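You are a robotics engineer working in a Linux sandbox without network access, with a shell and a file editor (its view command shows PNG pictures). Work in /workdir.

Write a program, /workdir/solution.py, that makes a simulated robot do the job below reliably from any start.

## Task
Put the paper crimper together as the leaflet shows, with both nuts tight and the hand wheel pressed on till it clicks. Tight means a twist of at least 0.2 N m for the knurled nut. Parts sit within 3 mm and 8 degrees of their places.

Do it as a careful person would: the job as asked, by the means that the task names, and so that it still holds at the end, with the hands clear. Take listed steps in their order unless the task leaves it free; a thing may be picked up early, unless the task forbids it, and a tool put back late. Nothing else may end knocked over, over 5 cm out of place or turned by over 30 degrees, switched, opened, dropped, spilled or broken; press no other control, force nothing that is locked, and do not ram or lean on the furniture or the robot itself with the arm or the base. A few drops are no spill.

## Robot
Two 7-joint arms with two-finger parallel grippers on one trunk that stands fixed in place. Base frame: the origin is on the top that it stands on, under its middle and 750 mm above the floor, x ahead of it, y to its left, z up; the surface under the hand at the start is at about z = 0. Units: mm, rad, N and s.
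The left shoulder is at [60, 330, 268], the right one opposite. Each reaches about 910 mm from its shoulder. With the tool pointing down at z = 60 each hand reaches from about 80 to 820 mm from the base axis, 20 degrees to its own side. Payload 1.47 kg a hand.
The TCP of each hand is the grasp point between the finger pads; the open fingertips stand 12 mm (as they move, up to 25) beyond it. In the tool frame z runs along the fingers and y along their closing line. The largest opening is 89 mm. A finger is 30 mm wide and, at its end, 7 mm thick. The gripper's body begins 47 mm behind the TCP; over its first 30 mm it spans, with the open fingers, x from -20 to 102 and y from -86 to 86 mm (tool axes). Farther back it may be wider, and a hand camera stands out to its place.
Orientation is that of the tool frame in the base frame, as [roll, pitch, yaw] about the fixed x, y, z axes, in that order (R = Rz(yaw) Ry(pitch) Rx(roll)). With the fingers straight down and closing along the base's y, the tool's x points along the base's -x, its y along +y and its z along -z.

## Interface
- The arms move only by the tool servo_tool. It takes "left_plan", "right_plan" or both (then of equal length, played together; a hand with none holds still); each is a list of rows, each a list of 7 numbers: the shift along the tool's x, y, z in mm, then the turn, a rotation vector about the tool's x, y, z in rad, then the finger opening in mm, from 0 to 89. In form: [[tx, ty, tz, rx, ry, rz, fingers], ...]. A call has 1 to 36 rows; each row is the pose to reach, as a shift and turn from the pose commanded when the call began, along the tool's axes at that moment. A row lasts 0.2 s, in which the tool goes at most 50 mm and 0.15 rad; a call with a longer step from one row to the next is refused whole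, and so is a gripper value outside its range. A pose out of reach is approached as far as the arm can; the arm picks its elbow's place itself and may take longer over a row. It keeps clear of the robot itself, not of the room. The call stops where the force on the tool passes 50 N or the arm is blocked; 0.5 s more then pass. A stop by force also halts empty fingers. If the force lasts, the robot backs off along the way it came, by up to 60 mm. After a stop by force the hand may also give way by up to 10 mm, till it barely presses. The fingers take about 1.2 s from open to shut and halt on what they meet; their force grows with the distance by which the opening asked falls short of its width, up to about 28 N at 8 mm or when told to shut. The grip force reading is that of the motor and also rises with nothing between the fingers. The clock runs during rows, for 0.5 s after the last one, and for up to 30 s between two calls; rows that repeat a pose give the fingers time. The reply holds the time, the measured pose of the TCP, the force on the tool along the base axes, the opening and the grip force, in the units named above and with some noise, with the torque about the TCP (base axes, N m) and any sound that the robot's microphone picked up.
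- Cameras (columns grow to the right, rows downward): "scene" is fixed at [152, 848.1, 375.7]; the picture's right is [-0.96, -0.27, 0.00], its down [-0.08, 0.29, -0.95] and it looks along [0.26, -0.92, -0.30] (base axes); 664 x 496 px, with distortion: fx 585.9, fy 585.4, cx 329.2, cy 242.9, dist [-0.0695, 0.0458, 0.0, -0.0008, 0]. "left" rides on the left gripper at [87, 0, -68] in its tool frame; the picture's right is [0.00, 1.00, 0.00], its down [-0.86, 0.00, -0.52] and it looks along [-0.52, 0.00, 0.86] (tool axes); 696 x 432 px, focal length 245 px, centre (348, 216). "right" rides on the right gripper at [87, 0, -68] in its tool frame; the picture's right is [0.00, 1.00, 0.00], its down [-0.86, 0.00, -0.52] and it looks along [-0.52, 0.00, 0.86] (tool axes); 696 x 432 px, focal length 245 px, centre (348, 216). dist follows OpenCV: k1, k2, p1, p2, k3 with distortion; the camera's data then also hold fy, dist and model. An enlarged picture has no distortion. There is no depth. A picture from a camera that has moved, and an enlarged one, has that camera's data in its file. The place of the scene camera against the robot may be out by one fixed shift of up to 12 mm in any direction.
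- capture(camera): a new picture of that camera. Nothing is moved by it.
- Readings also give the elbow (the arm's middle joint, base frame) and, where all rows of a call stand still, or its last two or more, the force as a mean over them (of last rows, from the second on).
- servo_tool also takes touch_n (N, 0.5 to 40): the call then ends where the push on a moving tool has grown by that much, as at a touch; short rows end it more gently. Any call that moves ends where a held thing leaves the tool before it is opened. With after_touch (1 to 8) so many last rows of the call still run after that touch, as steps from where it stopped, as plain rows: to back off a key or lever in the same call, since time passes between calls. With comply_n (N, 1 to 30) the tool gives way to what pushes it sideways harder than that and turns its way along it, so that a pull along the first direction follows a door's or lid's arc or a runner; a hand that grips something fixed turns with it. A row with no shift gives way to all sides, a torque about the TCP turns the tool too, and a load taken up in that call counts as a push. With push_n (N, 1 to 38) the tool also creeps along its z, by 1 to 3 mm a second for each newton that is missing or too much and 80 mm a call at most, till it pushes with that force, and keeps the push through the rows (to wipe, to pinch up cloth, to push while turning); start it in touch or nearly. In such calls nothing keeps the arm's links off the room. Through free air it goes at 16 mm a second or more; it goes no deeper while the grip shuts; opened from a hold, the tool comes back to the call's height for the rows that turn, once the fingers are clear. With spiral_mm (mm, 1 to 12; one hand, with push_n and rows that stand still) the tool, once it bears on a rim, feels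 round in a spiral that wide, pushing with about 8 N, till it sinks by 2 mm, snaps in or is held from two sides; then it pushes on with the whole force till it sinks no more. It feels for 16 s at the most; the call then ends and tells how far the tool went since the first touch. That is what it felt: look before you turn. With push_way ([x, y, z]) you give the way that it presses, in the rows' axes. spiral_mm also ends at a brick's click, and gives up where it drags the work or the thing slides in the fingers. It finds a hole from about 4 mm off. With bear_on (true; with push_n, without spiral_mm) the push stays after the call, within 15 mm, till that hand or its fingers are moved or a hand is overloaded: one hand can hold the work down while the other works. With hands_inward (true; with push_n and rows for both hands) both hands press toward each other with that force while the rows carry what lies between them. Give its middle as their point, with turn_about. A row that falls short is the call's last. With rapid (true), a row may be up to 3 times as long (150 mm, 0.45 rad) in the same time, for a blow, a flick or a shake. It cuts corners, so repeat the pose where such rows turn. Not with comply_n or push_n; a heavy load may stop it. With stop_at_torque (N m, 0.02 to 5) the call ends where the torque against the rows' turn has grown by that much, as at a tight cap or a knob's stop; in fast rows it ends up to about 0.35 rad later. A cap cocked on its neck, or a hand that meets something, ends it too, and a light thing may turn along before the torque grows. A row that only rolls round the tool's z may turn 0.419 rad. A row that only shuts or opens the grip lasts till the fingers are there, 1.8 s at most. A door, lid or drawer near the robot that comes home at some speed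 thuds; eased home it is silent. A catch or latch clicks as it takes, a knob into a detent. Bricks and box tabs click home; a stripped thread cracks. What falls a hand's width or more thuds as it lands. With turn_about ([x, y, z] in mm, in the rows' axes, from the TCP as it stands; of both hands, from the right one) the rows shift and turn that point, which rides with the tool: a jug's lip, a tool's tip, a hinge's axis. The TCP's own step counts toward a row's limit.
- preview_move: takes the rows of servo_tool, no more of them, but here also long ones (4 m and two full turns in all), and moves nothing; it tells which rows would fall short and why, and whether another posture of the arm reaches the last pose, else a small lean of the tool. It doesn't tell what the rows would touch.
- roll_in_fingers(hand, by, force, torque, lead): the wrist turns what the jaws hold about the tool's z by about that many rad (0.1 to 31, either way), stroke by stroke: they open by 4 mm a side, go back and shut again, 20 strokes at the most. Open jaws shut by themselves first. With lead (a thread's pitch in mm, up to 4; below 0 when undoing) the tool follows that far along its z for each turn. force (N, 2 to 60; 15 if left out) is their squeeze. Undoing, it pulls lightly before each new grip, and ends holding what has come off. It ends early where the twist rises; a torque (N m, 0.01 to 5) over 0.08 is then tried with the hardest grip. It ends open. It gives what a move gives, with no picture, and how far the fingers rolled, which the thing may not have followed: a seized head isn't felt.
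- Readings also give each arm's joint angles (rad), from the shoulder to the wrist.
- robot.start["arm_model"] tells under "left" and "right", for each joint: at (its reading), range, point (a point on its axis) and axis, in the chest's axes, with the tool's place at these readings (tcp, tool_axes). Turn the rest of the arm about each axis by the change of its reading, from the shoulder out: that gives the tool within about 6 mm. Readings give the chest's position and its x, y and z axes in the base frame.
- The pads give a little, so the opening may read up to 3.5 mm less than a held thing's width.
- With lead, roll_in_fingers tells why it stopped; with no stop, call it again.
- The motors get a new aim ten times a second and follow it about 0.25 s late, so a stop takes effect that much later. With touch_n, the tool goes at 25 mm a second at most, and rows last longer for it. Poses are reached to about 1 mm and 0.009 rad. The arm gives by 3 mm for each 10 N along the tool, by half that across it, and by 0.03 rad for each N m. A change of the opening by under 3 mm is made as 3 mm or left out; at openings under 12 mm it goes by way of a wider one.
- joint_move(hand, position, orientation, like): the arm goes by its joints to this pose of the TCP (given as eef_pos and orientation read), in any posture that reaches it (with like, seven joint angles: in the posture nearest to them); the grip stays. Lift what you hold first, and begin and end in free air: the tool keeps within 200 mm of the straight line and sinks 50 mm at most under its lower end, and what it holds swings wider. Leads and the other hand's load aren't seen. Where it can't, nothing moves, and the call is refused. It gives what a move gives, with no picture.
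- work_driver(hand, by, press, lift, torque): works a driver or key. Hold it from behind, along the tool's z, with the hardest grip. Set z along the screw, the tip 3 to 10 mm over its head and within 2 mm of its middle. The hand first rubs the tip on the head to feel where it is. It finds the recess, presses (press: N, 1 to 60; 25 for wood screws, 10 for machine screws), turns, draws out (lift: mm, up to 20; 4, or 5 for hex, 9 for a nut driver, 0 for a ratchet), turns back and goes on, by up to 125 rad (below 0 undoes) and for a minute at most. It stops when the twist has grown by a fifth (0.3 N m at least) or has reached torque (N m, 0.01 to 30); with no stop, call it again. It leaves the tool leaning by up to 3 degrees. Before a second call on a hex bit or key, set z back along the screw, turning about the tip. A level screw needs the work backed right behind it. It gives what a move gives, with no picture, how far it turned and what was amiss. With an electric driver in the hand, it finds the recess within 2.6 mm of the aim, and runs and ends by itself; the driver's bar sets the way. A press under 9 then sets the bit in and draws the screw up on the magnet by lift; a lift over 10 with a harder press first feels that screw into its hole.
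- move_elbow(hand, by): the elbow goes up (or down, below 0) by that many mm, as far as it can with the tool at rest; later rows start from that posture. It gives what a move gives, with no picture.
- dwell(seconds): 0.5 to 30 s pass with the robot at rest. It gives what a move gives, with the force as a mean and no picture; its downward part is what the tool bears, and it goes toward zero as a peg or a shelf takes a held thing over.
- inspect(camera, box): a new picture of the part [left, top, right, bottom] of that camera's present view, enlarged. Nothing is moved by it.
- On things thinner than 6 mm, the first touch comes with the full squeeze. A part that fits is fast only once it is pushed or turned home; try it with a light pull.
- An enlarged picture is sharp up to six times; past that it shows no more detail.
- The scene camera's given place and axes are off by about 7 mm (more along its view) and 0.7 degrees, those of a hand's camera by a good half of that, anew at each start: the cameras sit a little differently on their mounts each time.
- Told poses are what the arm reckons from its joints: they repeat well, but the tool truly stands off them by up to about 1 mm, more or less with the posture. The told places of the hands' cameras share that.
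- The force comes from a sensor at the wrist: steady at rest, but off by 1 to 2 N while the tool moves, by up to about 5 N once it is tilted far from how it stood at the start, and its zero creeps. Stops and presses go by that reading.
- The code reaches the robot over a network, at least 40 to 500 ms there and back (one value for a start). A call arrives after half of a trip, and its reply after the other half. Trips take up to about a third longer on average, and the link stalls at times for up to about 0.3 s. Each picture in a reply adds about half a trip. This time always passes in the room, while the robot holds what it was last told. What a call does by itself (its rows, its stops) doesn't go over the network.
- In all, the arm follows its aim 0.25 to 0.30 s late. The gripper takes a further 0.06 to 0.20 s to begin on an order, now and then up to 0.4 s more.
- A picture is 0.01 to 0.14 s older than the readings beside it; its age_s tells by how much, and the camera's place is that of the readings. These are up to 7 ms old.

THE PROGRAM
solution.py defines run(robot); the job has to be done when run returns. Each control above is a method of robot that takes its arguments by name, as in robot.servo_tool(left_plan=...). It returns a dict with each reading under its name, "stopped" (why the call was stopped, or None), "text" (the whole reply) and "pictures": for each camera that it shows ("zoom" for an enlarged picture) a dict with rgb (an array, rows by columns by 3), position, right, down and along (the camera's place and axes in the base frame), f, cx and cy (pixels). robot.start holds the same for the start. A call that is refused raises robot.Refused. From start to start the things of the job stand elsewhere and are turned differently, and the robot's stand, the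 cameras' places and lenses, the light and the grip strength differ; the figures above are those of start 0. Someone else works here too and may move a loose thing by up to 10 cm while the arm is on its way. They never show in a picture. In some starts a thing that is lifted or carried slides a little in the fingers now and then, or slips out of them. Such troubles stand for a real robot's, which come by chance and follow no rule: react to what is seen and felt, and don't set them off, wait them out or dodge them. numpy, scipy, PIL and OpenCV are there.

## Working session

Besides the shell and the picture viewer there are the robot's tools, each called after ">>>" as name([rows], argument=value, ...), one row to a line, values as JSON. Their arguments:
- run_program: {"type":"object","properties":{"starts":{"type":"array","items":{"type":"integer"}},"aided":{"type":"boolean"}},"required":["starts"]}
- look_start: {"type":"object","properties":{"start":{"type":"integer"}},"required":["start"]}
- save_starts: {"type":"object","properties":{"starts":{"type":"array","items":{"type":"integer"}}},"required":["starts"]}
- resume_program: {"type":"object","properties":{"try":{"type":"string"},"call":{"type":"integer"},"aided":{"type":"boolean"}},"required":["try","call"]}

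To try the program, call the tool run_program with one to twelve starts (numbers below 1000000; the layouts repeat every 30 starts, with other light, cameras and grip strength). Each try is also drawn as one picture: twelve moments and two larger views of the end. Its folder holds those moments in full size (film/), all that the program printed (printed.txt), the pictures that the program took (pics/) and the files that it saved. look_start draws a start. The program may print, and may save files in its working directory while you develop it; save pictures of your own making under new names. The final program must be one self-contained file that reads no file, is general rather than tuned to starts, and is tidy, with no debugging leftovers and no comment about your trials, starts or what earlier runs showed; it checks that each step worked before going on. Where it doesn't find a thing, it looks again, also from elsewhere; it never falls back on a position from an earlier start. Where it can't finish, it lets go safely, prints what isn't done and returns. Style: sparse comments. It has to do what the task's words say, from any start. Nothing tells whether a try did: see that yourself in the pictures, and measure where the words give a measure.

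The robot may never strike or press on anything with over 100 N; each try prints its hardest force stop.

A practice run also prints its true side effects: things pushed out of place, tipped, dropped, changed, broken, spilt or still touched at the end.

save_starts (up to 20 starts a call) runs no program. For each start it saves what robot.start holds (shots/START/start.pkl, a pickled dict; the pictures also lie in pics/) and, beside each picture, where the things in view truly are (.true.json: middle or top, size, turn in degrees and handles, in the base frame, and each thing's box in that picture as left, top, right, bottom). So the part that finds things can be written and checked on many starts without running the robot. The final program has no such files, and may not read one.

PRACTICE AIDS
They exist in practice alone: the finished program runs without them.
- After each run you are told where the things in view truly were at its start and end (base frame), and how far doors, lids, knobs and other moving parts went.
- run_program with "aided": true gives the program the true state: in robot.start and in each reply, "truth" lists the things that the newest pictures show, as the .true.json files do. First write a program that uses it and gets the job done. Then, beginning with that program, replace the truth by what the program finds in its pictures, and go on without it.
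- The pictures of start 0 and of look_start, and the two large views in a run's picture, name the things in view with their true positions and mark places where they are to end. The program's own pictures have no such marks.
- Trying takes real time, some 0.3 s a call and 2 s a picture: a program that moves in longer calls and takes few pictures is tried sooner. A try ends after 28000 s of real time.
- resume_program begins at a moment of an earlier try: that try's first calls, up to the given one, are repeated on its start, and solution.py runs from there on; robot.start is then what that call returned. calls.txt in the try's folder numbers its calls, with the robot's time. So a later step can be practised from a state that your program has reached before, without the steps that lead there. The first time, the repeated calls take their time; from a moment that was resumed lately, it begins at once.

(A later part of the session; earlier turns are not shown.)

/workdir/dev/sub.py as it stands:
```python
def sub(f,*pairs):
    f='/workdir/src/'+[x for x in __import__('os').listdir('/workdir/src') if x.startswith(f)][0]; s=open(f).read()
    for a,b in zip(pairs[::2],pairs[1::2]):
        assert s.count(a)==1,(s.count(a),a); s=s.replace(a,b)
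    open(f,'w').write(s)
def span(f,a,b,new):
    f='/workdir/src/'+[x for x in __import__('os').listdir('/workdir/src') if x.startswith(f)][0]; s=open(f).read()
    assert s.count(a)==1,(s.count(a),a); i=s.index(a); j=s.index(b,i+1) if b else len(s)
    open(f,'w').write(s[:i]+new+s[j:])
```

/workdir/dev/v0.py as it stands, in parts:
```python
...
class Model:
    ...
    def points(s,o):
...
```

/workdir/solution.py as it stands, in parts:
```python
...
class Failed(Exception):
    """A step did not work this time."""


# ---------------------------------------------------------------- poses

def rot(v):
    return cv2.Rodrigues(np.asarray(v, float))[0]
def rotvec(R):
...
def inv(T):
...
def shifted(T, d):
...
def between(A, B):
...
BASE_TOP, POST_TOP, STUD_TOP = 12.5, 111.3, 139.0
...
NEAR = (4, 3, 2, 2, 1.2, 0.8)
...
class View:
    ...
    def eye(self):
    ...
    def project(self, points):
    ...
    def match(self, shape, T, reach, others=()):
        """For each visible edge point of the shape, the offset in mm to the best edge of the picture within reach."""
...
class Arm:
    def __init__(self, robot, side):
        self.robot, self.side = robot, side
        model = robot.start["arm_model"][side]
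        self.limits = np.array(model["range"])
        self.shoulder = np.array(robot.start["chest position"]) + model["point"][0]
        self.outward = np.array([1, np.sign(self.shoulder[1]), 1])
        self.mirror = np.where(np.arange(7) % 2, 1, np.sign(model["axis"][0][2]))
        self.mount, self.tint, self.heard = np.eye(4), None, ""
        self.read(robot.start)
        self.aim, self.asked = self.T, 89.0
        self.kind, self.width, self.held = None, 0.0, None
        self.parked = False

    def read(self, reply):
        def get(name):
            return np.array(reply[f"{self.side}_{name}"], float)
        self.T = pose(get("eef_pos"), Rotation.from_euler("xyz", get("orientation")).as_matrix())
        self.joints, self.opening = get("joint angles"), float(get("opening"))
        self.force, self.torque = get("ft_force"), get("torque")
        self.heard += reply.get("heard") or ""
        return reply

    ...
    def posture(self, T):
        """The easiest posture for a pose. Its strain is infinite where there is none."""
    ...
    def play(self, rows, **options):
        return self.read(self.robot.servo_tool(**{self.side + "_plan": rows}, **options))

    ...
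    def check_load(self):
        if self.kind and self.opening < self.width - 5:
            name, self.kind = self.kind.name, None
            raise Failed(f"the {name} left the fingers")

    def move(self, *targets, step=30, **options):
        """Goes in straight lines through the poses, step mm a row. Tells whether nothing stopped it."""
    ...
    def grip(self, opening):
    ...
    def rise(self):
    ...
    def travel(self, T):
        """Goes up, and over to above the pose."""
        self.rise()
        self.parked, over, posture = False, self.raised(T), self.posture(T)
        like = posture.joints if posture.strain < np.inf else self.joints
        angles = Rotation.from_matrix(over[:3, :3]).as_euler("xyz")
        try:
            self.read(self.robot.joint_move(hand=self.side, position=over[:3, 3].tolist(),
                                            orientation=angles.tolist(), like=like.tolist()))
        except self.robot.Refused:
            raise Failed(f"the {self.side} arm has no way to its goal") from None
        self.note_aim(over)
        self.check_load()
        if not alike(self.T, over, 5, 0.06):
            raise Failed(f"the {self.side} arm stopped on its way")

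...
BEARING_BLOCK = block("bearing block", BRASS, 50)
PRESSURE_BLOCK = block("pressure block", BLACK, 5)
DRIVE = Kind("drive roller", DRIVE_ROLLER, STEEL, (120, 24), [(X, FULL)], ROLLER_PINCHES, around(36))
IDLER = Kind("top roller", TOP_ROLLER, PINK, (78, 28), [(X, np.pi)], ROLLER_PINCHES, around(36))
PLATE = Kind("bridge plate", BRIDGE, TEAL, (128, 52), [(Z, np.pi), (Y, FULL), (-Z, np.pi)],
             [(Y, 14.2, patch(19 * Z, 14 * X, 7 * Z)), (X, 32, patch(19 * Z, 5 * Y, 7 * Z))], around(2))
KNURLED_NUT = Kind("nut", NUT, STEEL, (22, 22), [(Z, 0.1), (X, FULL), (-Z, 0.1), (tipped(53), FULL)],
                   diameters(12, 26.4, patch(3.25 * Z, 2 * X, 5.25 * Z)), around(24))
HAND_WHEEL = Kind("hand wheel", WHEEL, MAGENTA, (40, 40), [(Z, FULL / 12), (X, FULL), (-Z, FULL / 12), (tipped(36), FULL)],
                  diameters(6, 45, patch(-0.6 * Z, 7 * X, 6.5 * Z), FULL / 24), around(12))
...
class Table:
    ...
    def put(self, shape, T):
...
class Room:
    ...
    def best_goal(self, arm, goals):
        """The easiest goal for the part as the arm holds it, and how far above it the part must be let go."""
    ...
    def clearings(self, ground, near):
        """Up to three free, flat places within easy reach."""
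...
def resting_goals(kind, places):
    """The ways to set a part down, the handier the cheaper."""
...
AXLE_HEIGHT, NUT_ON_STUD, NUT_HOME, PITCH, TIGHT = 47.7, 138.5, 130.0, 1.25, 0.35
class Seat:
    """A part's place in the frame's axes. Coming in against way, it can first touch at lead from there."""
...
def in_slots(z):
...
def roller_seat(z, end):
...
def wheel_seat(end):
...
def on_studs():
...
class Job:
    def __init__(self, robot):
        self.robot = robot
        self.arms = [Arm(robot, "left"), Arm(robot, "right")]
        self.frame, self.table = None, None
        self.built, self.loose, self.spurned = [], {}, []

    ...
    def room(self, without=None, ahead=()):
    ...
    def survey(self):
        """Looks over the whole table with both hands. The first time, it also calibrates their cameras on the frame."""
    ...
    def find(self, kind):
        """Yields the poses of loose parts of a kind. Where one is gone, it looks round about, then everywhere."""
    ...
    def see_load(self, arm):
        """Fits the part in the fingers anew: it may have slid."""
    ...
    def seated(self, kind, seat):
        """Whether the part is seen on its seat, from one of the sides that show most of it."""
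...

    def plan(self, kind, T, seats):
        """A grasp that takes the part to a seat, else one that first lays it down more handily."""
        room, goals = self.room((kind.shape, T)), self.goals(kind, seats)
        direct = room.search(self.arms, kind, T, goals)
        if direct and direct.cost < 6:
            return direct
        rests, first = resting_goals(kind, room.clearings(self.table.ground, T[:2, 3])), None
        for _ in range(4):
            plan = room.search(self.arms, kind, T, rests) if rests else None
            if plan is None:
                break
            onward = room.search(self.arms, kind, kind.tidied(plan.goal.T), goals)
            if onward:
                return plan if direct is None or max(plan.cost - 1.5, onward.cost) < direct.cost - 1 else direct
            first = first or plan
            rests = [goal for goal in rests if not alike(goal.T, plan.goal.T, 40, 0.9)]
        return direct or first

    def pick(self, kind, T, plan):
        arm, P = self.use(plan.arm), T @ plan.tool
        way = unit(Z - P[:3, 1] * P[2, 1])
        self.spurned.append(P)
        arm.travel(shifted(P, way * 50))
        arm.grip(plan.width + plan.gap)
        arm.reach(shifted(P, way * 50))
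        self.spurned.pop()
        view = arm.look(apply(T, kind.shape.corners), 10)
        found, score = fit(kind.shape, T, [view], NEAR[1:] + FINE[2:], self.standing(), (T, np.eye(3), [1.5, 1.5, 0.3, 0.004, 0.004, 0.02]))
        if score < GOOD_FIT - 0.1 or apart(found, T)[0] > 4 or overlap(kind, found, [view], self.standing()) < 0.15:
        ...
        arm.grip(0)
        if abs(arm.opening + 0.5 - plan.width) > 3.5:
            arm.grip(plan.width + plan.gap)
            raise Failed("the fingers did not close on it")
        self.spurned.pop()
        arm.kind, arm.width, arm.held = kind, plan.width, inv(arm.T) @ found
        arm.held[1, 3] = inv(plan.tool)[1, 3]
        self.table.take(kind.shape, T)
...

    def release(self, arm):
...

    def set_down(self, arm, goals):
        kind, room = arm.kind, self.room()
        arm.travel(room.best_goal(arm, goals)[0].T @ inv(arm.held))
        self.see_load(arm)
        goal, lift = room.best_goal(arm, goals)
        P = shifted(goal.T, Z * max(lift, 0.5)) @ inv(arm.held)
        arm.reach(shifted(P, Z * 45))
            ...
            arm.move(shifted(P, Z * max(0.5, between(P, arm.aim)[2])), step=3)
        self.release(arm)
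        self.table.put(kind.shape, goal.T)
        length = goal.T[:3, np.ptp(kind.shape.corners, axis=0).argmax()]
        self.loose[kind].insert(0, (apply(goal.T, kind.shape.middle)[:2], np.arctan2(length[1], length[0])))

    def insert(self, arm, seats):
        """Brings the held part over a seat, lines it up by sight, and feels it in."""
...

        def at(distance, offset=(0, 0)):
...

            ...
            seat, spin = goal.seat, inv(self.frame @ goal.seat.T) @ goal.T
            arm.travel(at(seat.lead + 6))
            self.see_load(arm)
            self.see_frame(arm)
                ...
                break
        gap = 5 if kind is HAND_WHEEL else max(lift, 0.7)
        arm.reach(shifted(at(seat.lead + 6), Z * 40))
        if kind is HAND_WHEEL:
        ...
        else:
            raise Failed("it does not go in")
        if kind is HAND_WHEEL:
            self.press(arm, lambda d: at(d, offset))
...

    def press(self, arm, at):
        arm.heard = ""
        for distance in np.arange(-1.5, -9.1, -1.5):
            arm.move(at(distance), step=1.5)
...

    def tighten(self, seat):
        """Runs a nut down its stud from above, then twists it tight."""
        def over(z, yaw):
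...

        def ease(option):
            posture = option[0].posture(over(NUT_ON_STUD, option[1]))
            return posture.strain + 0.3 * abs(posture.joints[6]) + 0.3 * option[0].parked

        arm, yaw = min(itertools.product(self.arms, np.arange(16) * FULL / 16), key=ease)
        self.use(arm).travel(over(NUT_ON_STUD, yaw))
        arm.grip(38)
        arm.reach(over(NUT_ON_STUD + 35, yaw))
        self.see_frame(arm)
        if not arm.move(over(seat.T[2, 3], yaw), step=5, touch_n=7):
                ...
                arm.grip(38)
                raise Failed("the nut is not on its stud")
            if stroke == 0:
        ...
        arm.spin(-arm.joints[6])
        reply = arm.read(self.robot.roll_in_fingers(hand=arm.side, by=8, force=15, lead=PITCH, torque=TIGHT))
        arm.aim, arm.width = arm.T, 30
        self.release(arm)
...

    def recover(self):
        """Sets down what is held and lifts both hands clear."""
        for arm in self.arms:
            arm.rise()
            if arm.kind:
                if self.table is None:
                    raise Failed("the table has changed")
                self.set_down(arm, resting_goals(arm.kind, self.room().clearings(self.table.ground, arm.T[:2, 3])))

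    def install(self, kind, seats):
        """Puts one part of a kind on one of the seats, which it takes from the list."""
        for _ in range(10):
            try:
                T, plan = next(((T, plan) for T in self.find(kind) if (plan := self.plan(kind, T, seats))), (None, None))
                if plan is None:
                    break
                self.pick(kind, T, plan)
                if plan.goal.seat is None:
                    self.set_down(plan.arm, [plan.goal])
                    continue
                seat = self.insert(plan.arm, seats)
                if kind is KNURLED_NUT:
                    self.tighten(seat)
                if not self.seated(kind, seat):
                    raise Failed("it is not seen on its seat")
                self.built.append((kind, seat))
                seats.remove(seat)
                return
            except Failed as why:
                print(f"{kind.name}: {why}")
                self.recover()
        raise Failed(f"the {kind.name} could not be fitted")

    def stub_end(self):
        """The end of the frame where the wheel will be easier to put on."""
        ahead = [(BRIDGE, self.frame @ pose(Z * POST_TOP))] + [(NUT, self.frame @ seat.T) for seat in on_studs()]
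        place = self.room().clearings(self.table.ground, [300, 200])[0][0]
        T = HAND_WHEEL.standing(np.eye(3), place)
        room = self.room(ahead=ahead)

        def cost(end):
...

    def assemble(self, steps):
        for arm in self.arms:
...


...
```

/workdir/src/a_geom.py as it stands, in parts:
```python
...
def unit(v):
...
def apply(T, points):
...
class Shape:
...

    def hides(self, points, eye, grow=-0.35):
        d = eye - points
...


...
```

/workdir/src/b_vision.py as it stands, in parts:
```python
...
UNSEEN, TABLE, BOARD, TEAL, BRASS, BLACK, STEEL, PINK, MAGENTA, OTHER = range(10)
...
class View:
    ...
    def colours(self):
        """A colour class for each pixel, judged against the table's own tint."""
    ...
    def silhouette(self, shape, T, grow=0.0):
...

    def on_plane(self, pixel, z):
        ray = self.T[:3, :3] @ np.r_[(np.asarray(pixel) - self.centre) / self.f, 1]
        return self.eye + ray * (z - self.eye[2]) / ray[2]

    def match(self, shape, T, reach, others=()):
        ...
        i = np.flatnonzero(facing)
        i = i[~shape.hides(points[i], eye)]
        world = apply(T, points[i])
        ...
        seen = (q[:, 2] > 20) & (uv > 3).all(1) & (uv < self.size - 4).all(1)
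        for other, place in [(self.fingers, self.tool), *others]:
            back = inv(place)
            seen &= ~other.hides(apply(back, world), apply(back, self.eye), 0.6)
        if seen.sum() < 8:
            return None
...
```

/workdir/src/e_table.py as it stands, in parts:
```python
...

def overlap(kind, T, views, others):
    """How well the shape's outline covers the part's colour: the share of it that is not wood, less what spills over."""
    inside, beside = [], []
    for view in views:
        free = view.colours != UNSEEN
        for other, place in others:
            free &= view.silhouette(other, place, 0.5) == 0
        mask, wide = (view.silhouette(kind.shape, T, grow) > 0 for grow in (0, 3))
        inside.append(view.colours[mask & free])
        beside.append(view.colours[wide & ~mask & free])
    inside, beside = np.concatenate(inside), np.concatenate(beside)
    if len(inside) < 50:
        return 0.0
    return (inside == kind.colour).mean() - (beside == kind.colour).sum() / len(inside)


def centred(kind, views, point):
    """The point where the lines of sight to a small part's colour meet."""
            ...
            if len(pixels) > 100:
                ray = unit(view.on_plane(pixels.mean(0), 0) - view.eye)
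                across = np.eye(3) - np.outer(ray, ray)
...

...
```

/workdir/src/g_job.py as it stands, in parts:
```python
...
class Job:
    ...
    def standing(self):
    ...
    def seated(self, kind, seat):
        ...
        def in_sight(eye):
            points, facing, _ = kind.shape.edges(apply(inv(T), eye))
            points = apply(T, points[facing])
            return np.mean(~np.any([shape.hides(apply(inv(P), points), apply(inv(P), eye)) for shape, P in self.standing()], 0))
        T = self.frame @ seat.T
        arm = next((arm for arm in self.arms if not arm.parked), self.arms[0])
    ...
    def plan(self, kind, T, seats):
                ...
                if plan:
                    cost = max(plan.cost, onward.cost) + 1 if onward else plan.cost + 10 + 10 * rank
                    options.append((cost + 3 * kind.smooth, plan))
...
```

```bash
cd /workdir; export OMP_NUM_THREADS=1; python - <<'E'
exec(open('dev/sub.py').read())
sub('a','''    """A step did not work this time."""
''','''    """A step did not work this time."""


class Lost(Failed):
    """A part has come to lie somewhere unknown."""
''')
sub('c','''        self.kind, self.width, self.held = None, 0.0, None
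''','''        self.kind, self.width, self.held, self.upward = None, 0.0, None, Z
''','''    def read(self, reply):''','''    def call(self, control, **arguments):
        try:
            return self.read(getattr(self.robot, control)(**arguments))
        except self.robot.Refused as why:
            raise Failed(f"{control} was refused: {why}") from None

    def read(self, reply):''',
'''        return self.read(self.robot.servo_tool(**{self.side + "_plan": rows}, **options))''',
'''        return self.call("servo_tool", **{self.side + "_plan": rows}, **options)''',
'''            name, self.kind = self.kind.name, None
            raise Failed(f"the {name} left the fingers")
''','''            self.call("dwell", seconds=0.7)
            self.width = self.opening
            if self.opening < 8:
                self.kind = None
                raise Lost("it slipped out of the fingers")
''','''        try:
            self.read(self.robot.joint_move(hand=self.side, position=over[:3, 3].tolist(),
                                            orientation=angles.tolist(), like=like.tolist()))
        except self.robot.Refused:
            raise Failed(f"the {self.side} arm has no way to its goal") from None
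''','''        self.call("joint_move", hand=self.side, position=over[:3, 3].tolist(), orientation=angles.tolist(),
                  like=like.tolist())
''')
sub('g',"self.frame, self.table = None, None\n        self.built","self.frame, self.table, self.entered = None, None, None\n        self.built",
"def plan(self, kind, T, seats):","def plan(self, kind, T, seats, shifts=0):",
"plan.cost + 10 + 10 * rank","plan.cost + (5 + 1.5 * rank) * (1 + shifts)",
'''        if abs(arm.opening + 0.5 - plan.width) > 3.5:
''','''        if not (12 if plan.rough else plan.width - 4) < arm.opening < plan.width + 3:
''','''        arm.kind, arm.width, arm.held = kind, plan.width, inv(arm.T) @ found
''','''        arm.kind, arm.held, arm.upward = kind, inv(arm.T) @ found, found[2, :3]
        arm.width = round(arm.opening + 0.5) if plan.rough else plan.width
''','''    def set_down(self, arm, goals):''','''    def set_down(self, arm, goals, blind=False):''',
'''        self.see_load(arm)
        goal, lift = room.best_goal(arm, goals)
        P = shifted''','''        if not blind:
            self.see_load(arm)
        goal, lift = room.best_goal(arm, goals)
        P = shifted''','''                self.table = None
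                raise Failed("something lies''','''                self.table.put(HAND_WHEEL.shape, goal.T)
                raise Failed("something lies''',
'''            arm.travel(at(seat.lead + 6))
            self.see_load(arm)''','''            self.entered = seat
            arm.travel(at(seat.lead + 6))
            self.see_load(arm)''',
'''        gap = 5 if kind is HAND_WHEEL else max(lift, 0.7)
''','''        gap, arm.heard = 5 if kind is HAND_WHEEL else max(lift, 0.7), ""
''','''        else:
            raise Failed("it does not go in")''','''        else:
            arm.move(at(seat.lead + 6), step=6)
            raise Failed("it does not go in")''',
'''        self.release(arm)
        return seat
''','''        self.release(arm)
''','''        arm.heard = ""
        for distance''','''        for distance''',
'''raise Failed("the nut is not on its stud")''','''raise Lost("it is not on its stud")''',
'''        reply = arm.read(self.robot.roll_in_fingers(hand=arm.side, by=8, force=15, lead=PITCH, torque=TIGHT))
''','''        reply = arm.call("roll_in_fingers", hand=arm.side, by=8, force=15, lead=PITCH, torque=TIGHT)
''','''            return posture.strain + 0.3 * abs(posture.joints[6]) + 0.3 * option[0].parked
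''','''            return posture.strain + 0.3 * abs(posture.joints[6]) + 0.3 * option[0].parked
''')
span('g','    def recover(self','    def stub_end(self','''    def recover(self):
        """Lifts both hands clear and sets down what they hold."""
        for arm in self.arms:
            arm.rise()
            if arm.kind:
                self.entered = None
                places = self.room().clearings(self.table.ground, arm.T[:2, 3])
                self.set_down(arm, resting_goals(arm.kind, [arm.upward], places), blind=True)

    def fetch(self, kind, seats):
        """Finds a part, lays it more handily as often as needed, and brings it to a seat."""
        for shifts in range(5):
            plans = ((T, self.plan(kind, T, seats, shifts)) for T in self.find(kind))
            T, plan = next((pair for pair in plans if pair[1]), (None, None))
            if plan is None:
                raise Hopeless(f"no {kind.name} lies where it can be taken")
            self.pick(kind, T, plan)
            if plan.goal.seat:
                return self.insert(plan.arm, seats)
            self.set_down(plan.arm, [plan.goal], plan.rough)
        raise Failed("it does not come to lie handily")

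    def install(self, kind, seats):
        """Puts one part of a kind on one of the seats, which it takes from the list."""
        for _ in range(10):
            try:
                self.recover()
                if self.entered is None:
                    self.fetch(kind, seats)
                seat = self.entered
                if kind is KNURLED_NUT:
                    self.tighten(seat)
                self.entered = None
                if not self.seated(kind, seat):
                    raise Lost("it is not seen on its seat")
                self.built.append((kind, seat))
                return seats.remove(seat)
            except Failed as why:
                print(f"{kind.name}: {why}")
                if isinstance(why, Lost):
                    self.table = None
        raise Hopeless(f"the {kind.name} could not be fitted")

''')
span('g','    def assemble(self',None,'''    def prepare(self):
        for _ in range(3):
            try:
                for arm in self.arms:
                    arm.move(shifted(arm.aim, Z * max(5, 340 - arm.aim[2, 3])))
                return self.survey()
            except Failed as why:
                print(f"frame: {why}")
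        raise Hopeless("the frame was not found")

    def assemble(self, todo):
        self.prepare()
        end = self.stub_end()
        seats = {BEARING_BLOCK: in_slots(27), DRIVE: [roller_seat(AXLE_HEIGHT, end)], IDLER: [roller_seat(76, 1)],
                 PRESSURE_BLOCK: in_slots(97), PLATE: [Seat(Z * POST_TOP, STUD_TOP - POST_TOP)],
                 KNURLED_NUT: on_studs(), HAND_WHEEL: [wheel_seat(end)]}
        while todo:
            self.install(todo[0], seats[todo[0]])
            todo.pop(0)

    def finish(self):
        for action in (self.recover, self.recover, *(arm.park for arm in self.arms)):
            try:
                action()
            except Failed as why:
                print(why)


def run(robot):
    job = Job(robot)
    todo = [BEARING_BLOCK] * 2 + [DRIVE, IDLER] + [PRESSURE_BLOCK] * 2 + [PLATE] + [KNURLED_NUT] * 2 + [HAND_WHEEL]
    try:
        job.assemble(todo)
        print("The crimper is together.")
    except Hopeless as why:
        print(f"Stopped: {why}. Not fitted:", ", ".join(kind.name for kind in todo))
    job.finish()
''')
sub('a','''    """A part has come to lie somewhere unknown."""
''','''    """A part has come to lie somewhere unknown."""


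class Hopeless(Exception):
    """The job can't be finished."""
''')
sub('g','''                arm.grip(38)
                raise Lost''','''                arm.grip(38)
                self.entered = None
                raise Lost''','''        self.robot = robot
        self.arms''','''        self.arms''')
E
cat > dev/log.py <<'E'


# ======== dev logging
import pickle, time, os
np.set_printoptions(precision=1, suppress=True, linewidth=200)
_S = dict(n=0, t=0, k=0, d=0, truth=[], fits=[])
def fmt(T): return f"{T[:3,3].round(1)}{np.degrees(rotvec(T[:3,:3])).round(0)}"
def say(*a): print(f"#{_S['n']} {_S['t']:.0f}s" + '  ' * _S['d'], *a, flush=True)
class Spy:
    def __init__(s, r): s.r = r; s.start = r.start; s.Refused = r.Refused
    def __getattr__(s, name):
        f = getattr(s.r, name)
        def g(**k):
            _S['n'] += 1
            try: r = f(**k)
            except s.Refused as e: say('  REFUSED', name, e, k.get('position')); raise
            _S['t'] = r.get('time_s', _S['t'])
            if r.get('truth'): _S['truth'] = r['truth']
            h = k.get('hand') or ('left' if 'left_plan' in k else 'right')
            ex = {a: (v[:90] if isinstance(v, str) else v) for a, v in r.items() if not a.startswith(('left', 'right', 'chest')) and a not in ('text', 'time_s', 'pictures', 'truth', 'stops so far') and v}
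            if ex: say('  !', name, ex, np.array(r.get(h + '_eef_pos')), 'F', np.array(r.get(h + '_ft_force')), 'op', r.get(h + '_opening'))
            return r
        return g
def _draw(name, shape, T, views, others=()):
    ims = []
    for v in views:
        im = v.rgb[:, :, ::-1].copy(); M = v.match(shape, T, 1, others)
        if M is not None:
            for p, w in zip(v.project(M[0])[0], M[4]): cv2.circle(im, tuple(int(round(x)) for x in p), 1, (255, 0, 255) if w < 1 else (0, 0, 255), -1)
        ims.append(cv2.resize(im, (696, 432)))
    cv2.imwrite(f"v{_S['n']:04d}_{name}.jpg", np.hstack(ims), [cv2.IMWRITE_JPEG_QUALITY, 80])
_fit = fit
def fit(shape, T, views, reaches=NEAR, others=(), prior=None, slack=0.35):
    r = _fit(shape, T, views, reaches, others, prior, slack); _S['fits'].append((shape, r[0], views, others, r[1], T)); return r
def _best(name):
    if not _S['fits']: return ''
    f = max(_S['fits'], key=lambda f: f[4]); _draw(name, *f[:4]); return f'{f[4]:.2f}'
def _wrap(cls, name, before=None, after=None):
    f = getattr(cls, name)
    def g(self, *a, **k):
        x = before(self, *a, **k) if before else None
        _S['d'] += 1; _S['fits'] = []
        try: r = f(self, *a, **k)
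        except Failed as e: _S['d'] -= 1; say(name, 'FAILED', e, _best(name + '_fail')); _S['fits'] = []; raise
        _S['d'] -= 1
        if after: after(self, r, x, *a, **k)
        return r
    setattr(cls, name, g)
def _lean(P): return round(np.degrees(np.arccos(np.clip(-P[2, 2], -1, 1))))
def _heat(job, name):
    cv2.imwrite(f"v{_S['n']:04d}_{name}.png", cv2.applyColorMap((np.sqrt(np.clip(job.room().heights / 180, 0, 1)) * 255).astype(np.uint8), cv2.COLORMAP_TURBO)[::-1, ::-1])
_loc = locate
def locate(kind, views, place, yaw, ground, others=()):
    T, s = _loc(kind, views, place, yaw, ground, others); _draw('locate', kind.shape, T, views, others)
    say('locate', kind.name, place, '->', fmt(T), 'up', T[2, :3].round(2), f'{s:.2f}', len(views)); return T, s
def _survey(s, r, x):
    say('survey', fmt(s.frame), [between(np.eye(4), a.mount)[:3] for a in s.arms], {k.name[:3]: [p.astype(int).tolist() for p, _ in v[:4]] for k, v in s.loose.items()}); _heat(s, 'survey')
_wrap(Job, 'survey', None, _survey)
def _plan(s, p, x, kind, T, *a):
    if p is None: say('plan NONE'); _heat(s, 'none'); pickle.dump((s.table.bare, s.table.ground, s.frame, T, kind.name, [(k.name, q.T) for k, q in s.built]), open(f"none{_S['n']}.pk", 'wb')); return
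    say(f"plan {'ROUGH ' * p.rough}{p.arm.side} c{p.cost:.1f} w{p.width:.0f} g{p.gap:.0f} {_lean(T @ p.tool)}>{_lean(p.goal.T @ p.tool)}", 'seat' if p.goal.seat else p.goal.T[:3, 3])
_wrap(Job, 'plan', None, _plan)
_wrap(Job, 'pick', None, lambda s, r, x, k, T, p: say('picked', _best('pick'), 'op', p.arm.opening, 'held', between(inv(p.tool), p.arm.held)[:3], 'F', p.arm.force))
def _dm(A, B): d = between(A, B); return f"{d[:3]}{np.degrees(d[3:])}"
_wrap(Job, 'see_load', lambda s, a: a.held, lambda s, r, x, a: say('load', _best('load'), _dm(x, a.held)))
_wrap(Job, 'see_frame', lambda s, a: s.frame, lambda s, r, x, a: say('frame', _best('frame'), _dm(x, s.frame)))
_wrap(Job, 'see_stub', None, lambda s, r, x, a, seat: say('stub', _best('stub'), seat.T[:3, 3]))
def _seated(s, r, x, k, seat):
    fs = [f for f in _S['fits'] if f[0] is k.shape]; _S['fits'] = fs
    say('SEATED' if r else 'NOT SEATED', k.name, _best('seated'), fs and _dm(inv(s.frame) @ max(fs, key=lambda f: f[4])[5], inv(s.frame) @ max(fs, key=lambda f: f[4])[1]))
_wrap(Job, 'seated', None, _seated)
_wrap(Job, 'release', lambda s, a: say('release', a.kind and fmt(inv(s.frame) @ a.T @ a.held), 'F', a.force, 'lean', _lean(a.T)))
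for _n in ('insert', 'set_down', 'tighten', 'press'): _wrap(Job, _n, lambda s, *a, _n=_n, **k: say(_n))
_wrap(Job, 'stub_end', None, lambda s, r, x: say('end', r))
_run = run
def run(robot):
    t0 = time.time(); _run(Spy(robot)); say('real', round(time.time() - t0), 'cpu', round(time.process_time()))
E
cat > dev/mk <<'E'
#!/bin/sh
cd /workdir; if [ "$1" = final ]; then cat src/*.py > solution.py; else cat src/*.py dev/log.py "$@" > solution.py; fi; python -c "import ast;ast.parse(open('/workdir/solution.py').read())"; python -m pyflakes solution.py 2>/dev/null | head
E
chmod +x dev/mk; dev/mk
```

```text
(no output)
```

>>> run_program(starts=[33])

```text
start 33: the program ran to its end; ended at 465 s after 333 calls; force stops 0; side effects: none; picture: runs/026_start33/film.png
truly, at the start (base frame, mm): crimper frame middle [280.0, 13.0, 70.0], turned 103.0 degrees; bearing block middle [352.0, -169.0, 22.0], turned -166.0 degrees; pressure block middle [195.0, -364.0, 22.0], turned 24.0 degrees; bearing block middle [360.0, -391.0, 22.0], turned -48.0 degrees; pressure block middle [261.0, -421.0, 22.0], turned -7.0 degrees; drive roller middle [212.0, 323.0, 23.0], turned -177.0 degrees; top roller middle [301.0, 338.0, 23.0], turned -177.0 degrees; bridge plate middle [190.0, -259.0, 23.0], turned -89.0 degrees; knurled nut middle [349.0, -231.0, 19.0], turned 30.0 degrees; knurled nut middle [360.0, -280.0, 19.0], turned -15.0 degrees; hand wheel middle [348.0, 221.0, 22.0], turned -25.0 degrees; glue nozzle middle [480.0, -345.0, 169.0], turned to 120.0 degrees (shut 0.0, open 120.0); glue bottle collar middle [480.0, -345.0, 150.0], turned -128.0 degrees; glue bottle middle [480.0, -345.0, 78.0], turned -128.0 degrees; wide three-petal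 cone middle [432.0, 96.0, 18.0], its own corners [[397.0, 130.0, 16.0], [405.0, 57.0, 9.0], [423.0, 57.0, 30.0], [458.0, 102.0, 3.0]], 49% lying open; narrow three-petal cone middle [429.0, 14.0, 27.0], its own corners [[403.0, 43.0, 2.0], [417.0, -24.0, 2.0], [454.0, -14.0, 2.0], [460.0, 41.0, 1.0]], 67% lying open
truly, at the end (base frame, mm): crimper frame middle [280.0, 13.0, 70.0], turned 103.0 degrees; bearing block middle [268.0, 61.0, 27.0], turned -77.0 degrees; pressure block middle [195.0, -364.0, 22.0], turned 24.0 degrees; bearing block middle [268.0, 61.0, 53.0], turned -77.0 degrees; pressure block middle [261.0, -421.0, 22.0], turned -7.0 degrees; drive roller middle [212.0, 323.0, 23.0], turned -177.0 degrees; top roller middle [301.0, 338.0, 23.0], turned -177.0 degrees; bridge plate middle [190.0, -259.0, 23.0], turned -89.0 degrees; knurled nut middle [349.0, -231.0, 19.0], turned 30.0 degrees; knurled nut middle [360.0, -280.0, 19.0], turned -15.0 degrees; hand wheel middle [348.0, 221.0, 22.0], turned -25.0 degrees; thirty second key middle [207.0, -559.0, 99.0], slid to -0.0 (shut 0.0, open 2.0); sixty second key middle [207.0, -589.0, 99.0], slid to -0.0 (shut 0.0, open 2.0); nail lamp middle [248.0, -564.0, 50.0], turned -90.0 degrees; glue nozzle middle [480.0, -345.0, 169.0], turned to 120.0 degrees (shut 0.0, open 120.0); glue bottle collar middle [480.0, -345.0, 150.0], turned -128.0 degrees
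truly, parts that move: glue nozzle turns from 0 (shut) to 120 (open) degrees: 120 at the start, 120 to 120 on the way, 120 at the end; thirty second key slides from 0 (shut) to 2 (open) mm: -0 at the start, -0 to -0 on the way, -0 at the end; sixty second key slides from 0 (shut) to 2 (open) mm: -0 at the start, -0 to -0 on the way, -0 at the end
-256]], 'nut': [[362, -284], [350, -234], [212, 308], [208, 370]], 'han': [[350, 224], [514, -458]]}
#160 221s locate bearing block [ 358. -392.] -> [ 359.1 -392.5   22.3][ -0.   0. 131.] up [-0. -0.  1.] 0.66 3
#160 221s plan right c2.4 w20 g13 0>0 seat
#168 237s picked 0.88 op 19.5 held [-0.3  0.   0.3] F [ 0.1  0.2 -0.6]
#168 237s insert
#170 241s   load 0.90 [-0.9  0.2  0.2][0.6 1.2 0.3]
#171 241s   frame 0.65 [-0.6 -0.1 -0.3][ 0.1  0.1 -0.1]
#174 245s   load 0.91 [-0.2 -0.   0.2][0.2 0.4 0.1]
#175 245s   frame 0.66 [-0.6  0.  -0.1][-0.   0.1  0.1]
#177 252s   release [49.9  1.2 74.2][ 0. -0.  0.] F [-3.6 -0.4  0.9] lean 2
#182 260s   frame 0.64 [ 1.6 -0.4 -0.2][ 0.1 -0.1 -0.1]
#185 262s   frame 0.66 [0.1 0.5 0.6][-0.   0.  -0.1]
#188 264s   frame 0.58 [-0.6 -0.7 -0.6][-0.1 -0.   0.3]
#189 264s NOT SEATED bearing block 0.56 [ 0.4  0.2 -0.1][ 0.  -0.  -0.1]
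bearing block: it is not seen on its seat
#233 326s survey [280.6  11.6   0.3][ -0.   0. 103.] [array([ 1.3, -1.8, -4. ]), array([0.6, 4.2, 2.5])] {'bea': [[272, 54]], 'pre': [[194, -366], [260, -426], [216, -446]], 'dri': [[210, 336], [510, -568], [356, -260], [332, -526]], 'top': [[302, 342]], 'bri': [[194, -256]], 'nut': [[362, -284], [350, -234], [206, 374], [214, 310]], 'han': [[350, 224], [514, -458]]}
#243 341s locate bearing block [272.  54.] -> [268.8  62.2  27. ][63. 78. 78.] up [-0.  1. -0.] 0.00 3
#252 351s locate bearing block [284.  84.] -> [268.8  62.1  21. ][62. 79. 79.] up [ 0.  1. -0.] 0.00 3
#261 360s locate bearing block [246.  78.] -> [269.   62.   27.3][62. 79. 79.] up [-0.  1. -0.] 0.00 3
#270 372s locate bearing block [256.  66.] -> [263.1  73.2  14.2][ 89. -31.  49.] up [ 0.8  0.6 -0. ] 0.00 3
#313 433s survey [280.6  11.6   0.1][ -0.   0. 103.] [array([ 1.3, -1.8, -4. ]), array([0.6, 4.2, 2.5])] {'bea': [[272, 52]], 'pre': [[194, -366], [260, -424], [220, -448]], 'dri': [[210, 336], [512, -568], [354, -250], [332, -524]], 'top': [[300, 344]], 'bri': [[194, -256]], 'nut': [[362, -284], [350, -234], [214, 310], [208, 370]], 'han': [[350, 224], [512, -458]]}
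#323 448s locate bearing block [272.  52.] -> [268.8  63.2  26.6][ -5.   5. 103.] up [-0.1  0.   1. ] 0.00 3
#332 461s locate bearing block [282.  84.] -> [268.9  62.1  27. ][63. 78. 78.] up [-0.  1.  0.] 0.00 3
Stopped: no bearing block lies where it can be taken. Not fitted: bearing block, bearing block, drive roller, top roller, pressure block, pressure block, bridge plate, nut, nut, hand wheel
#333 465s real 709 cpu 34
```

```bash
cd /workdir/runs/026_start33; head -32 printed.txt | cut -c1-330; ls | head -50 | tr '\n' ' '
```

```text
#46 68s survey [280.6  11.7   0.2][ -0.   0. 103.] [array([ 1.3, -1.8, -4. ]), array([0.6, 4.2, 2.5])] {'bea': [[352, -170], [360, -392]], 'pre': [[194, -364], [260, -424], [220, -446]], 'dri': [[210, 336], [512, -568], [356, -258], [332, -530]], 'top': [[302, 342]], 'bri': [[194, -256]], 'nut': [[362, -284], [350, -234], [212, 
#46 68s end -1
#55 79s locate bearing block [ 352. -170.] -> [ 352.2 -170.2   22.4][ 0.  0. 13.] up [-0.  0.  1.] 0.79 3
#55 79s plan right c2.4 w20 g13 0>0 seat
#59 87s pick FAILED it is no longer where it was 0.05
bearing block: it is no longer where it was
#69 97s locate bearing block [ 352. -170.] -> [ 351.5 -168.1    6.1][-152.   -0.  -96.] up [ 0.9 -0.  -0.4] 0.00 3
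#78 108s locate bearing block [ 272. -216.] -> [ 273.7 -217.4   22.7][ 0.  0. 25.] up [-0.  0.  1.] 0.70 3
#78 108s plan right c3.0 w20 g13 0>0 seat
#86 125s picked 0.85 op 19.5 held [0.1 0.  0.2] F [ 0.1  0.  -0.5]
#86 125s insert
#88 127s   load 0.85 [-1.1  0.1  1.1][0.3 1.8 0.1]
#89 127s   frame 0.77 [-0.5  0.2 -0.3][ 0.   0.1 -0.1]
#92 131s   load 0.84 [-0.6 -0.   0.4][ 0.3 -0.3  0.1]
#93 131s   frame 0.75 [0.2 0.2 0.2][ 0.   0.  -0.1]
#95 138s   release [49.9 -0.8 75.2][ 0. -0. -0.] F [2.9 1.4 0.6] lean 2
#100 146s   frame 0.68 [ 0.7 -1.3 -0.4][ 0.  -0.2  0.2]
#103 148s   frame 0.67 [ 0.3  0.6 -0. ][-0.   0.  -0.1]
#106 151s   frame 0.59 [-1.2 -0.6 -0.2][-0.1 -0.   0.3]
#107 151s NOT SEATED bearing block 0.83 [ 0.3 -0.  -0.4][-0.2 -0.3 -0.4]
bearing block: it is not seen on its seat
#151 211s survey [280.6  11.6   0.1][ -0.   0. 103.] [array([ 1.3, -1.8, -4. ]), array([0.6, 4.2, 2.5])] {'bea': [[358, -392], [268, 64]], 'pre': [[194, -366], [260, -424], [216, -446]], 'dri': [[210, 336], [512, -568], [356, -260], [332, -524]], 'top': [[300, 344]], 'bri': [[194, -256]], 'nut': [[362, -284], [350, -234], [212, 
#160 221s locate bearing block [ 358. -392.] -> [ 359.1 -392.5   22.3][ -0.   0. 131.] up [-0. -0.  1.] 0.66 3
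#160 221s plan right c2.4 w20 g13 0>0 seat
#168 237s picked 0.88 op 19.5 held [-0.3  0.   0.3] F [ 0.1  0.2 -0.6]
#168 237s insert
#170 241s   load 0.90 [-0.9  0.2  0.2][0.6 1.2 0.3]
#171 241s   frame 0.65 [-0.6 -0.1 -0.3][ 0.1  0.1 -0.1]
#174 245s   load 0.91 [-0.2 -0.   0.2][0.2 0.4 0.1]
#175 245s   frame 0.66 [-0.6  0.  -0.1][-0.   0.1  0.1]
#177 252s   release [49.9  1.2 74.2][ 0. -0.  0.] F [-3.6 -0.4  0.9] lean 2
#182 260s   frame 0.64 [ 1.6 -0.4 -0.2][ 0.1 -0.1 -0.1]
calls.txt film film.png pics printed.txt solution.py v0046_survey.png v0055_locate.jpg v0059_pick_fail.jpg v0069_locate.jpg v0078_locate.jpg v0086_pick.jpg v0088_load.jpg v0089_frame.jpg v0092_load.jpg v0093_frame.jpg v0100_frame.jpg v0103_frame.jpg v0106_frame.jpg v0107_seated.jpg v0151_survey.png v0160_locate.jpg v0168_pick.jpg v0170_load.jpg v0171_frame.jpg v0174_load.jpg v0175_frame.jpg v0182_frame.jpg v0185_frame.jpg v0188_frame.jpg v0189_seated.jpg v0233_survey.png v0243_locate.jpg v0252_locate.jpg v0261_locate.jpg v0270_locate.jpg v0313_survey.png v0323_locate.jpg v0332_locate.jpg 
```

View /workdir/runs/026_start33/film.png

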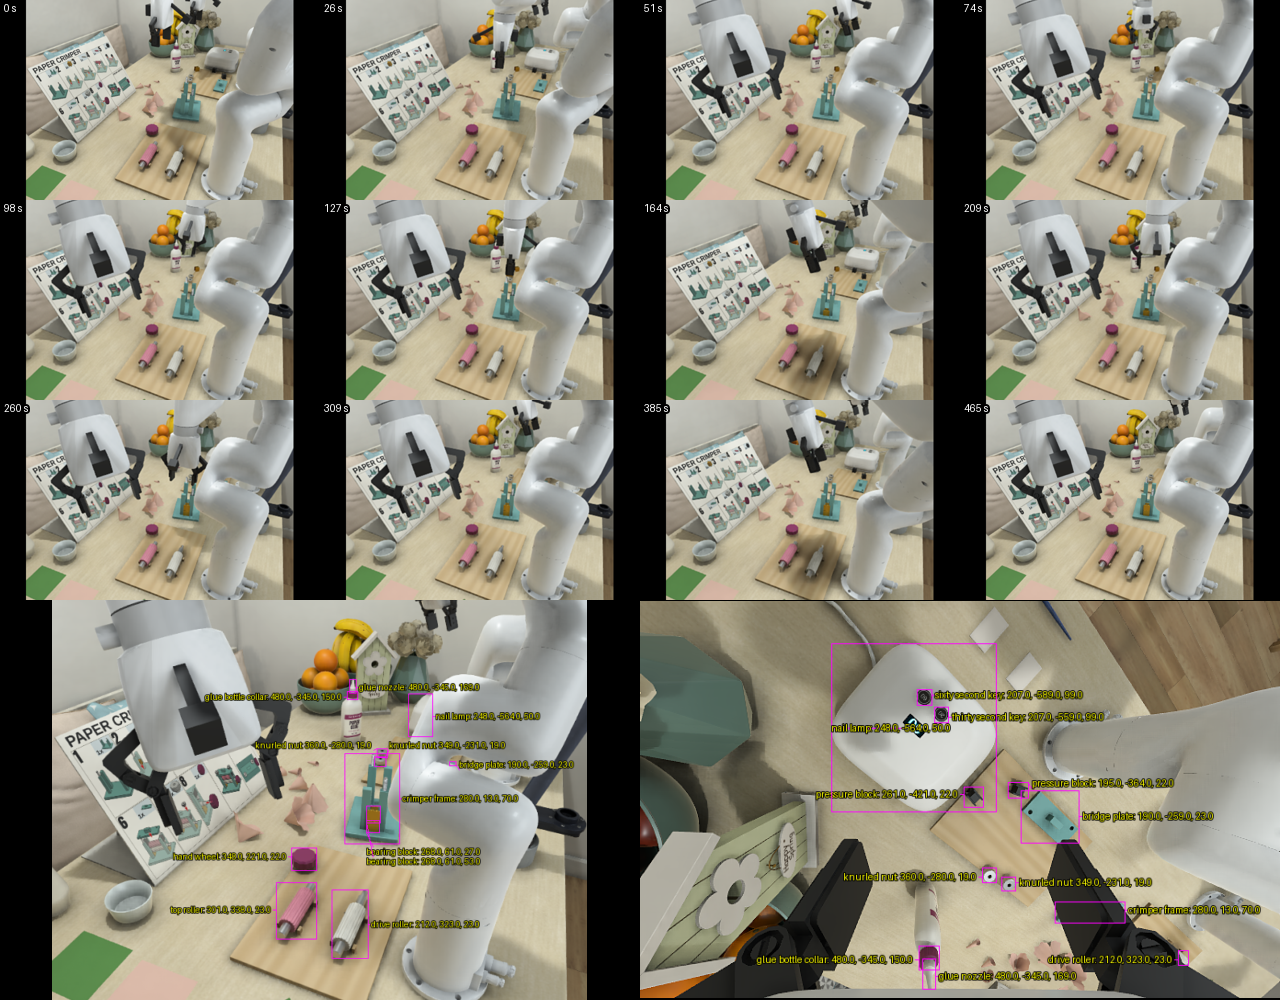

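```bash
cd /workdir; export OMP_NUM_THREADS=1; python - <<'E'
exec(open('dev/sub.py').read())
span('a','    def hides(self','\n\nSLOT_X','''    def cover(self, points, eye, grow=0.0):
        """How far along the way from each point to the eye the shape last stands in it: 0 where it doesn't."""
        d = eye - points
        d[np.abs(d) < 1e-6] = 1e-6
        mid = (self.boxes[:, :3] - points[:, None]) / d[:, None]
        half = (self.boxes[:, 3:6] / 2 + grow - 0.3 * self.boxes[:, 6:]) / np.abs(d[:, None])
        c, g = self.cylinders, grow - 0.3 * self.cylinders[:, 5]
        e = points[:, None, :2] - c[:, :2]
        a, b = (d[:, :2] ** 2).sum(1)[:, None], (e * d[:, None, :2]).sum(2)
        root = np.sqrt(np.maximum(b * b - a * ((e * e).sum(2) - (c[:, 4] - c[:, 6] + g) ** 2), 0))
        z0, z1 = (c[:, 2] - g - points[:, 2:]) / d[:, 2:], (c[:, 3] + g - points[:, 2:]) / d[:, 2:]
        near = np.c_[(mid - half).max(2), np.maximum((-b - root) / a, np.minimum(z0, z1))]
        far = np.c_[(mid + half).min(2), np.minimum((root - b) / a, np.maximum(z0, z1))]
        return (far * ((near < far) & (near < 1))).max(1, initial=0)


def cover(things, points, eye, grow=0.0):
    covers = [shape.cover(apply(inv(T), points), apply(inv(T), eye), grow) for shape, T in things]
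    return np.max([np.zeros(len(points)), *covers], 0)
''')
sub('b',"i = i[~shape.hides(points[i], eye)]","i = i[shape.cover(points[i], eye, -0.35) == 0]",
'''        for other, place in [(self.fingers, self.tool), *others]:
            back = inv(place)
            seen &= ~other.hides(apply(back, world), apply(back, self.eye), 0.6)
''','''        seen &= cover([(self.fingers, self.tool), *others], world, self.eye, 0.6) == 0
''','''    def on_plane(self, pixel, z):
        ray = self.T[:3, :3] @ np.r_[(np.asarray(pixel) - self.centre) / self.f, 1]
        return self.eye + ray * (z - self.eye[2]) / ray[2]
''','''    def rays(self, pixels):
        return unit(np.c_[(pixels - self.centre) / self.f, np.ones(len(pixels))]) @ self.T[:3, :3].T
''')
span('e','def overlap(','def centred(','''def overlap(kind, T, views, others):
    """How well the shape covers the part's colour: the share of it that has this colour, less what spills over."""
    inside, beside = [], []
    for view in views:
        v, u = 3 * np.argwhere((view.silhouette(kind.shape, T, 3) * (view.colours != UNSEEN))[::3, ::3]).T
        behind = view.eye + 800 * view.rays(np.c_[u, v])
        own, rest = cover([(kind.shape, T)], behind, view.eye), cover(others, behind, view.eye, 0.5)
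        inside.append(view.colours[v, u][own > rest])
        beside.append(view.colours[v, u][own + rest == 0])
    inside, beside = np.concatenate(inside), np.concatenate(beside)
    if len(inside) < 20:
        return 0.0
    return (inside == kind.colour).mean() - (beside == kind.colour).sum() / len(inside)


''')
sub('e',"ray = unit(view.on_plane(pixels.mean(0), 0) - view.eye)","ray = view.rays(pixels).mean(0)\n                ray = unit(ray)")
sub('e',"ray = view.rays(pixels).mean(0)\n                ray = unit(ray)","ray = unit(view.rays(pixels).mean(0))")
sub('g','''            points = apply(T, points[facing])
            return np.mean(~np.any([shape.hides(apply(inv(P), points), apply(inv(P), eye)) for shape, P in self.standing()], 0))
''','''            return np.mean(cover(self.standing(), apply(T, points[facing]), eye) == 0)
''')
E
cat >> dev/log.py <<'E'
_ov = overlap
def overlap(kind, T, views, others):
    r = _ov(kind, T, views, others); _S['ov'] = round(r, 2); return r
E
sed -i "s/say('SEATED' if r else 'NOT SEATED', k.name,/say('SEATED' if r else 'NOT SEATED', k.name, 'ov', _S['ov'],/; s/say('picked', _best('pick'),/say('picked', 'ov', _S['ov'], _best('pick'),/" dev/log.py
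dev/mk; python dev/plantest.py 0 6 | cut -c1-70
```

```text
30 end -1 0.8
  bea [284.0, -110.0] t90 s0.76 | l c4.5 w20 g13 45>45 drop4 0.3s
  bea [303.0, -317.0] t0 s0.76 | r c2.6 w20 g13 15>15 drop25 0.6s
  dri [193.0, 291.0] t90 s0.59 idler 0.49 [282. 298.  22.] | l c2.7 w2
  top [283.0, 299.0] t90 s0.61 | l c1.1 w29 g13 10>0 drop0 2.1s
  pre [285.0, -253.0] t0 s0.80 | r c2.0 w20 g13 0>0 drop1 1.0s
  pre [214.0, -420.0] t0 s0.74 | r c2.1 w26 g13 38>38 at[ 318. -326.  
  bri [188.0, -277.0] t0 s0.75 | r c2.0 w32 g13 30>30 drop0 0.3s
  knu [417.0, -299.0] t180 s0.58 | r c3.4 w26 g13 0>0 at[ 400. -280.  
  knu [326.0, -225.0] t0 s0.66 | r c1.1 w26 g13 0>0 drop0 1.9s
  han [315.0, 158.0] t0 s0.78 | l c2.7 w45 g13 60>33 drop0 0.7s
40 end -1 0.8
  bea [380.0, -309.0] t90 s0.63 | r c1.8 w26 g13 0>0 at[ 396. -106.   
  bea [297.0, -226.0] t0 s0.69 | r c2.4 w20 g13 15>15 drop26 0.9s
  dri [184.0, 315.0] t90 s0.68 idler 0.44 [276. 326.  23.] | l c3.6 w2
  top [274.0, 325.0] t90 s0.70 | l c1.2 w29 g13 15>5 drop0 2.2s
  pre [377.0, -206.0] t24 s0.74 | r c1.4 w20 g13 23>2 drop0 0.7s
  pre [358.0, -333.0] t0 s0.75 | r c1.3 w20 g13 0>0 drop1 0.5s
  bri [182.0, -207.0] t0 s0.74 | l c1.2 w14 g13 0>0 drop0 0.3s/workdir/dev/plantest.py:4: RuntimeWarning: invalid value encountered in arccos
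  def lean(P): return round(np.degrees(np.arccos(-P[2,2])))
Traceback (most recent call last):
  File "/workdir/dev/plantest.py", line 27, in <module>
    txt+=f" | {"ROUGH "*pl.rough}{pl.arm.side[0]} c{pl.cost:.1f} w{pl.width:.0f} g{pl.gap:.0f} {lean(T@pl.tool)}>{lean(pl.goal.T@pl.tool)}"
                                                                                                ~~~~^^^^^^^^^^^
  File "/workdir/dev/plantest.py", line 4, in lean
    def lean(P): return round(np.degrees(np.arccos(-P[2,2])))
                        ~~~~~^^^^^^^^^^^^^^^^^^^^^^^^^^^^^^^^
ValueError: cannot convert float NaN to integer
```

```bash
cd /workdir; sed -i 's/np.arccos(-P\[2,2\])/np.arccos(np.clip(-P[2,2],-1,1))/' dev/plantest.py dev/off.py; python - <<'E'
s=open('/workdir/dev/log.py').read()
s=s.replace("""*a, flush=True)
""","""*a, file=_LOG, flush=True)
_LOG = open('log.txt', 'w'); _print = print
def print(*a, **k):
    _print(*a, **k)
    if 'file' not in k: _print('>>>', *a, file=_LOG, flush=True)
""",1)
open('/workdir/dev/log.py','w').write(s)
E
dev/mk
```

```text
(no output)
```

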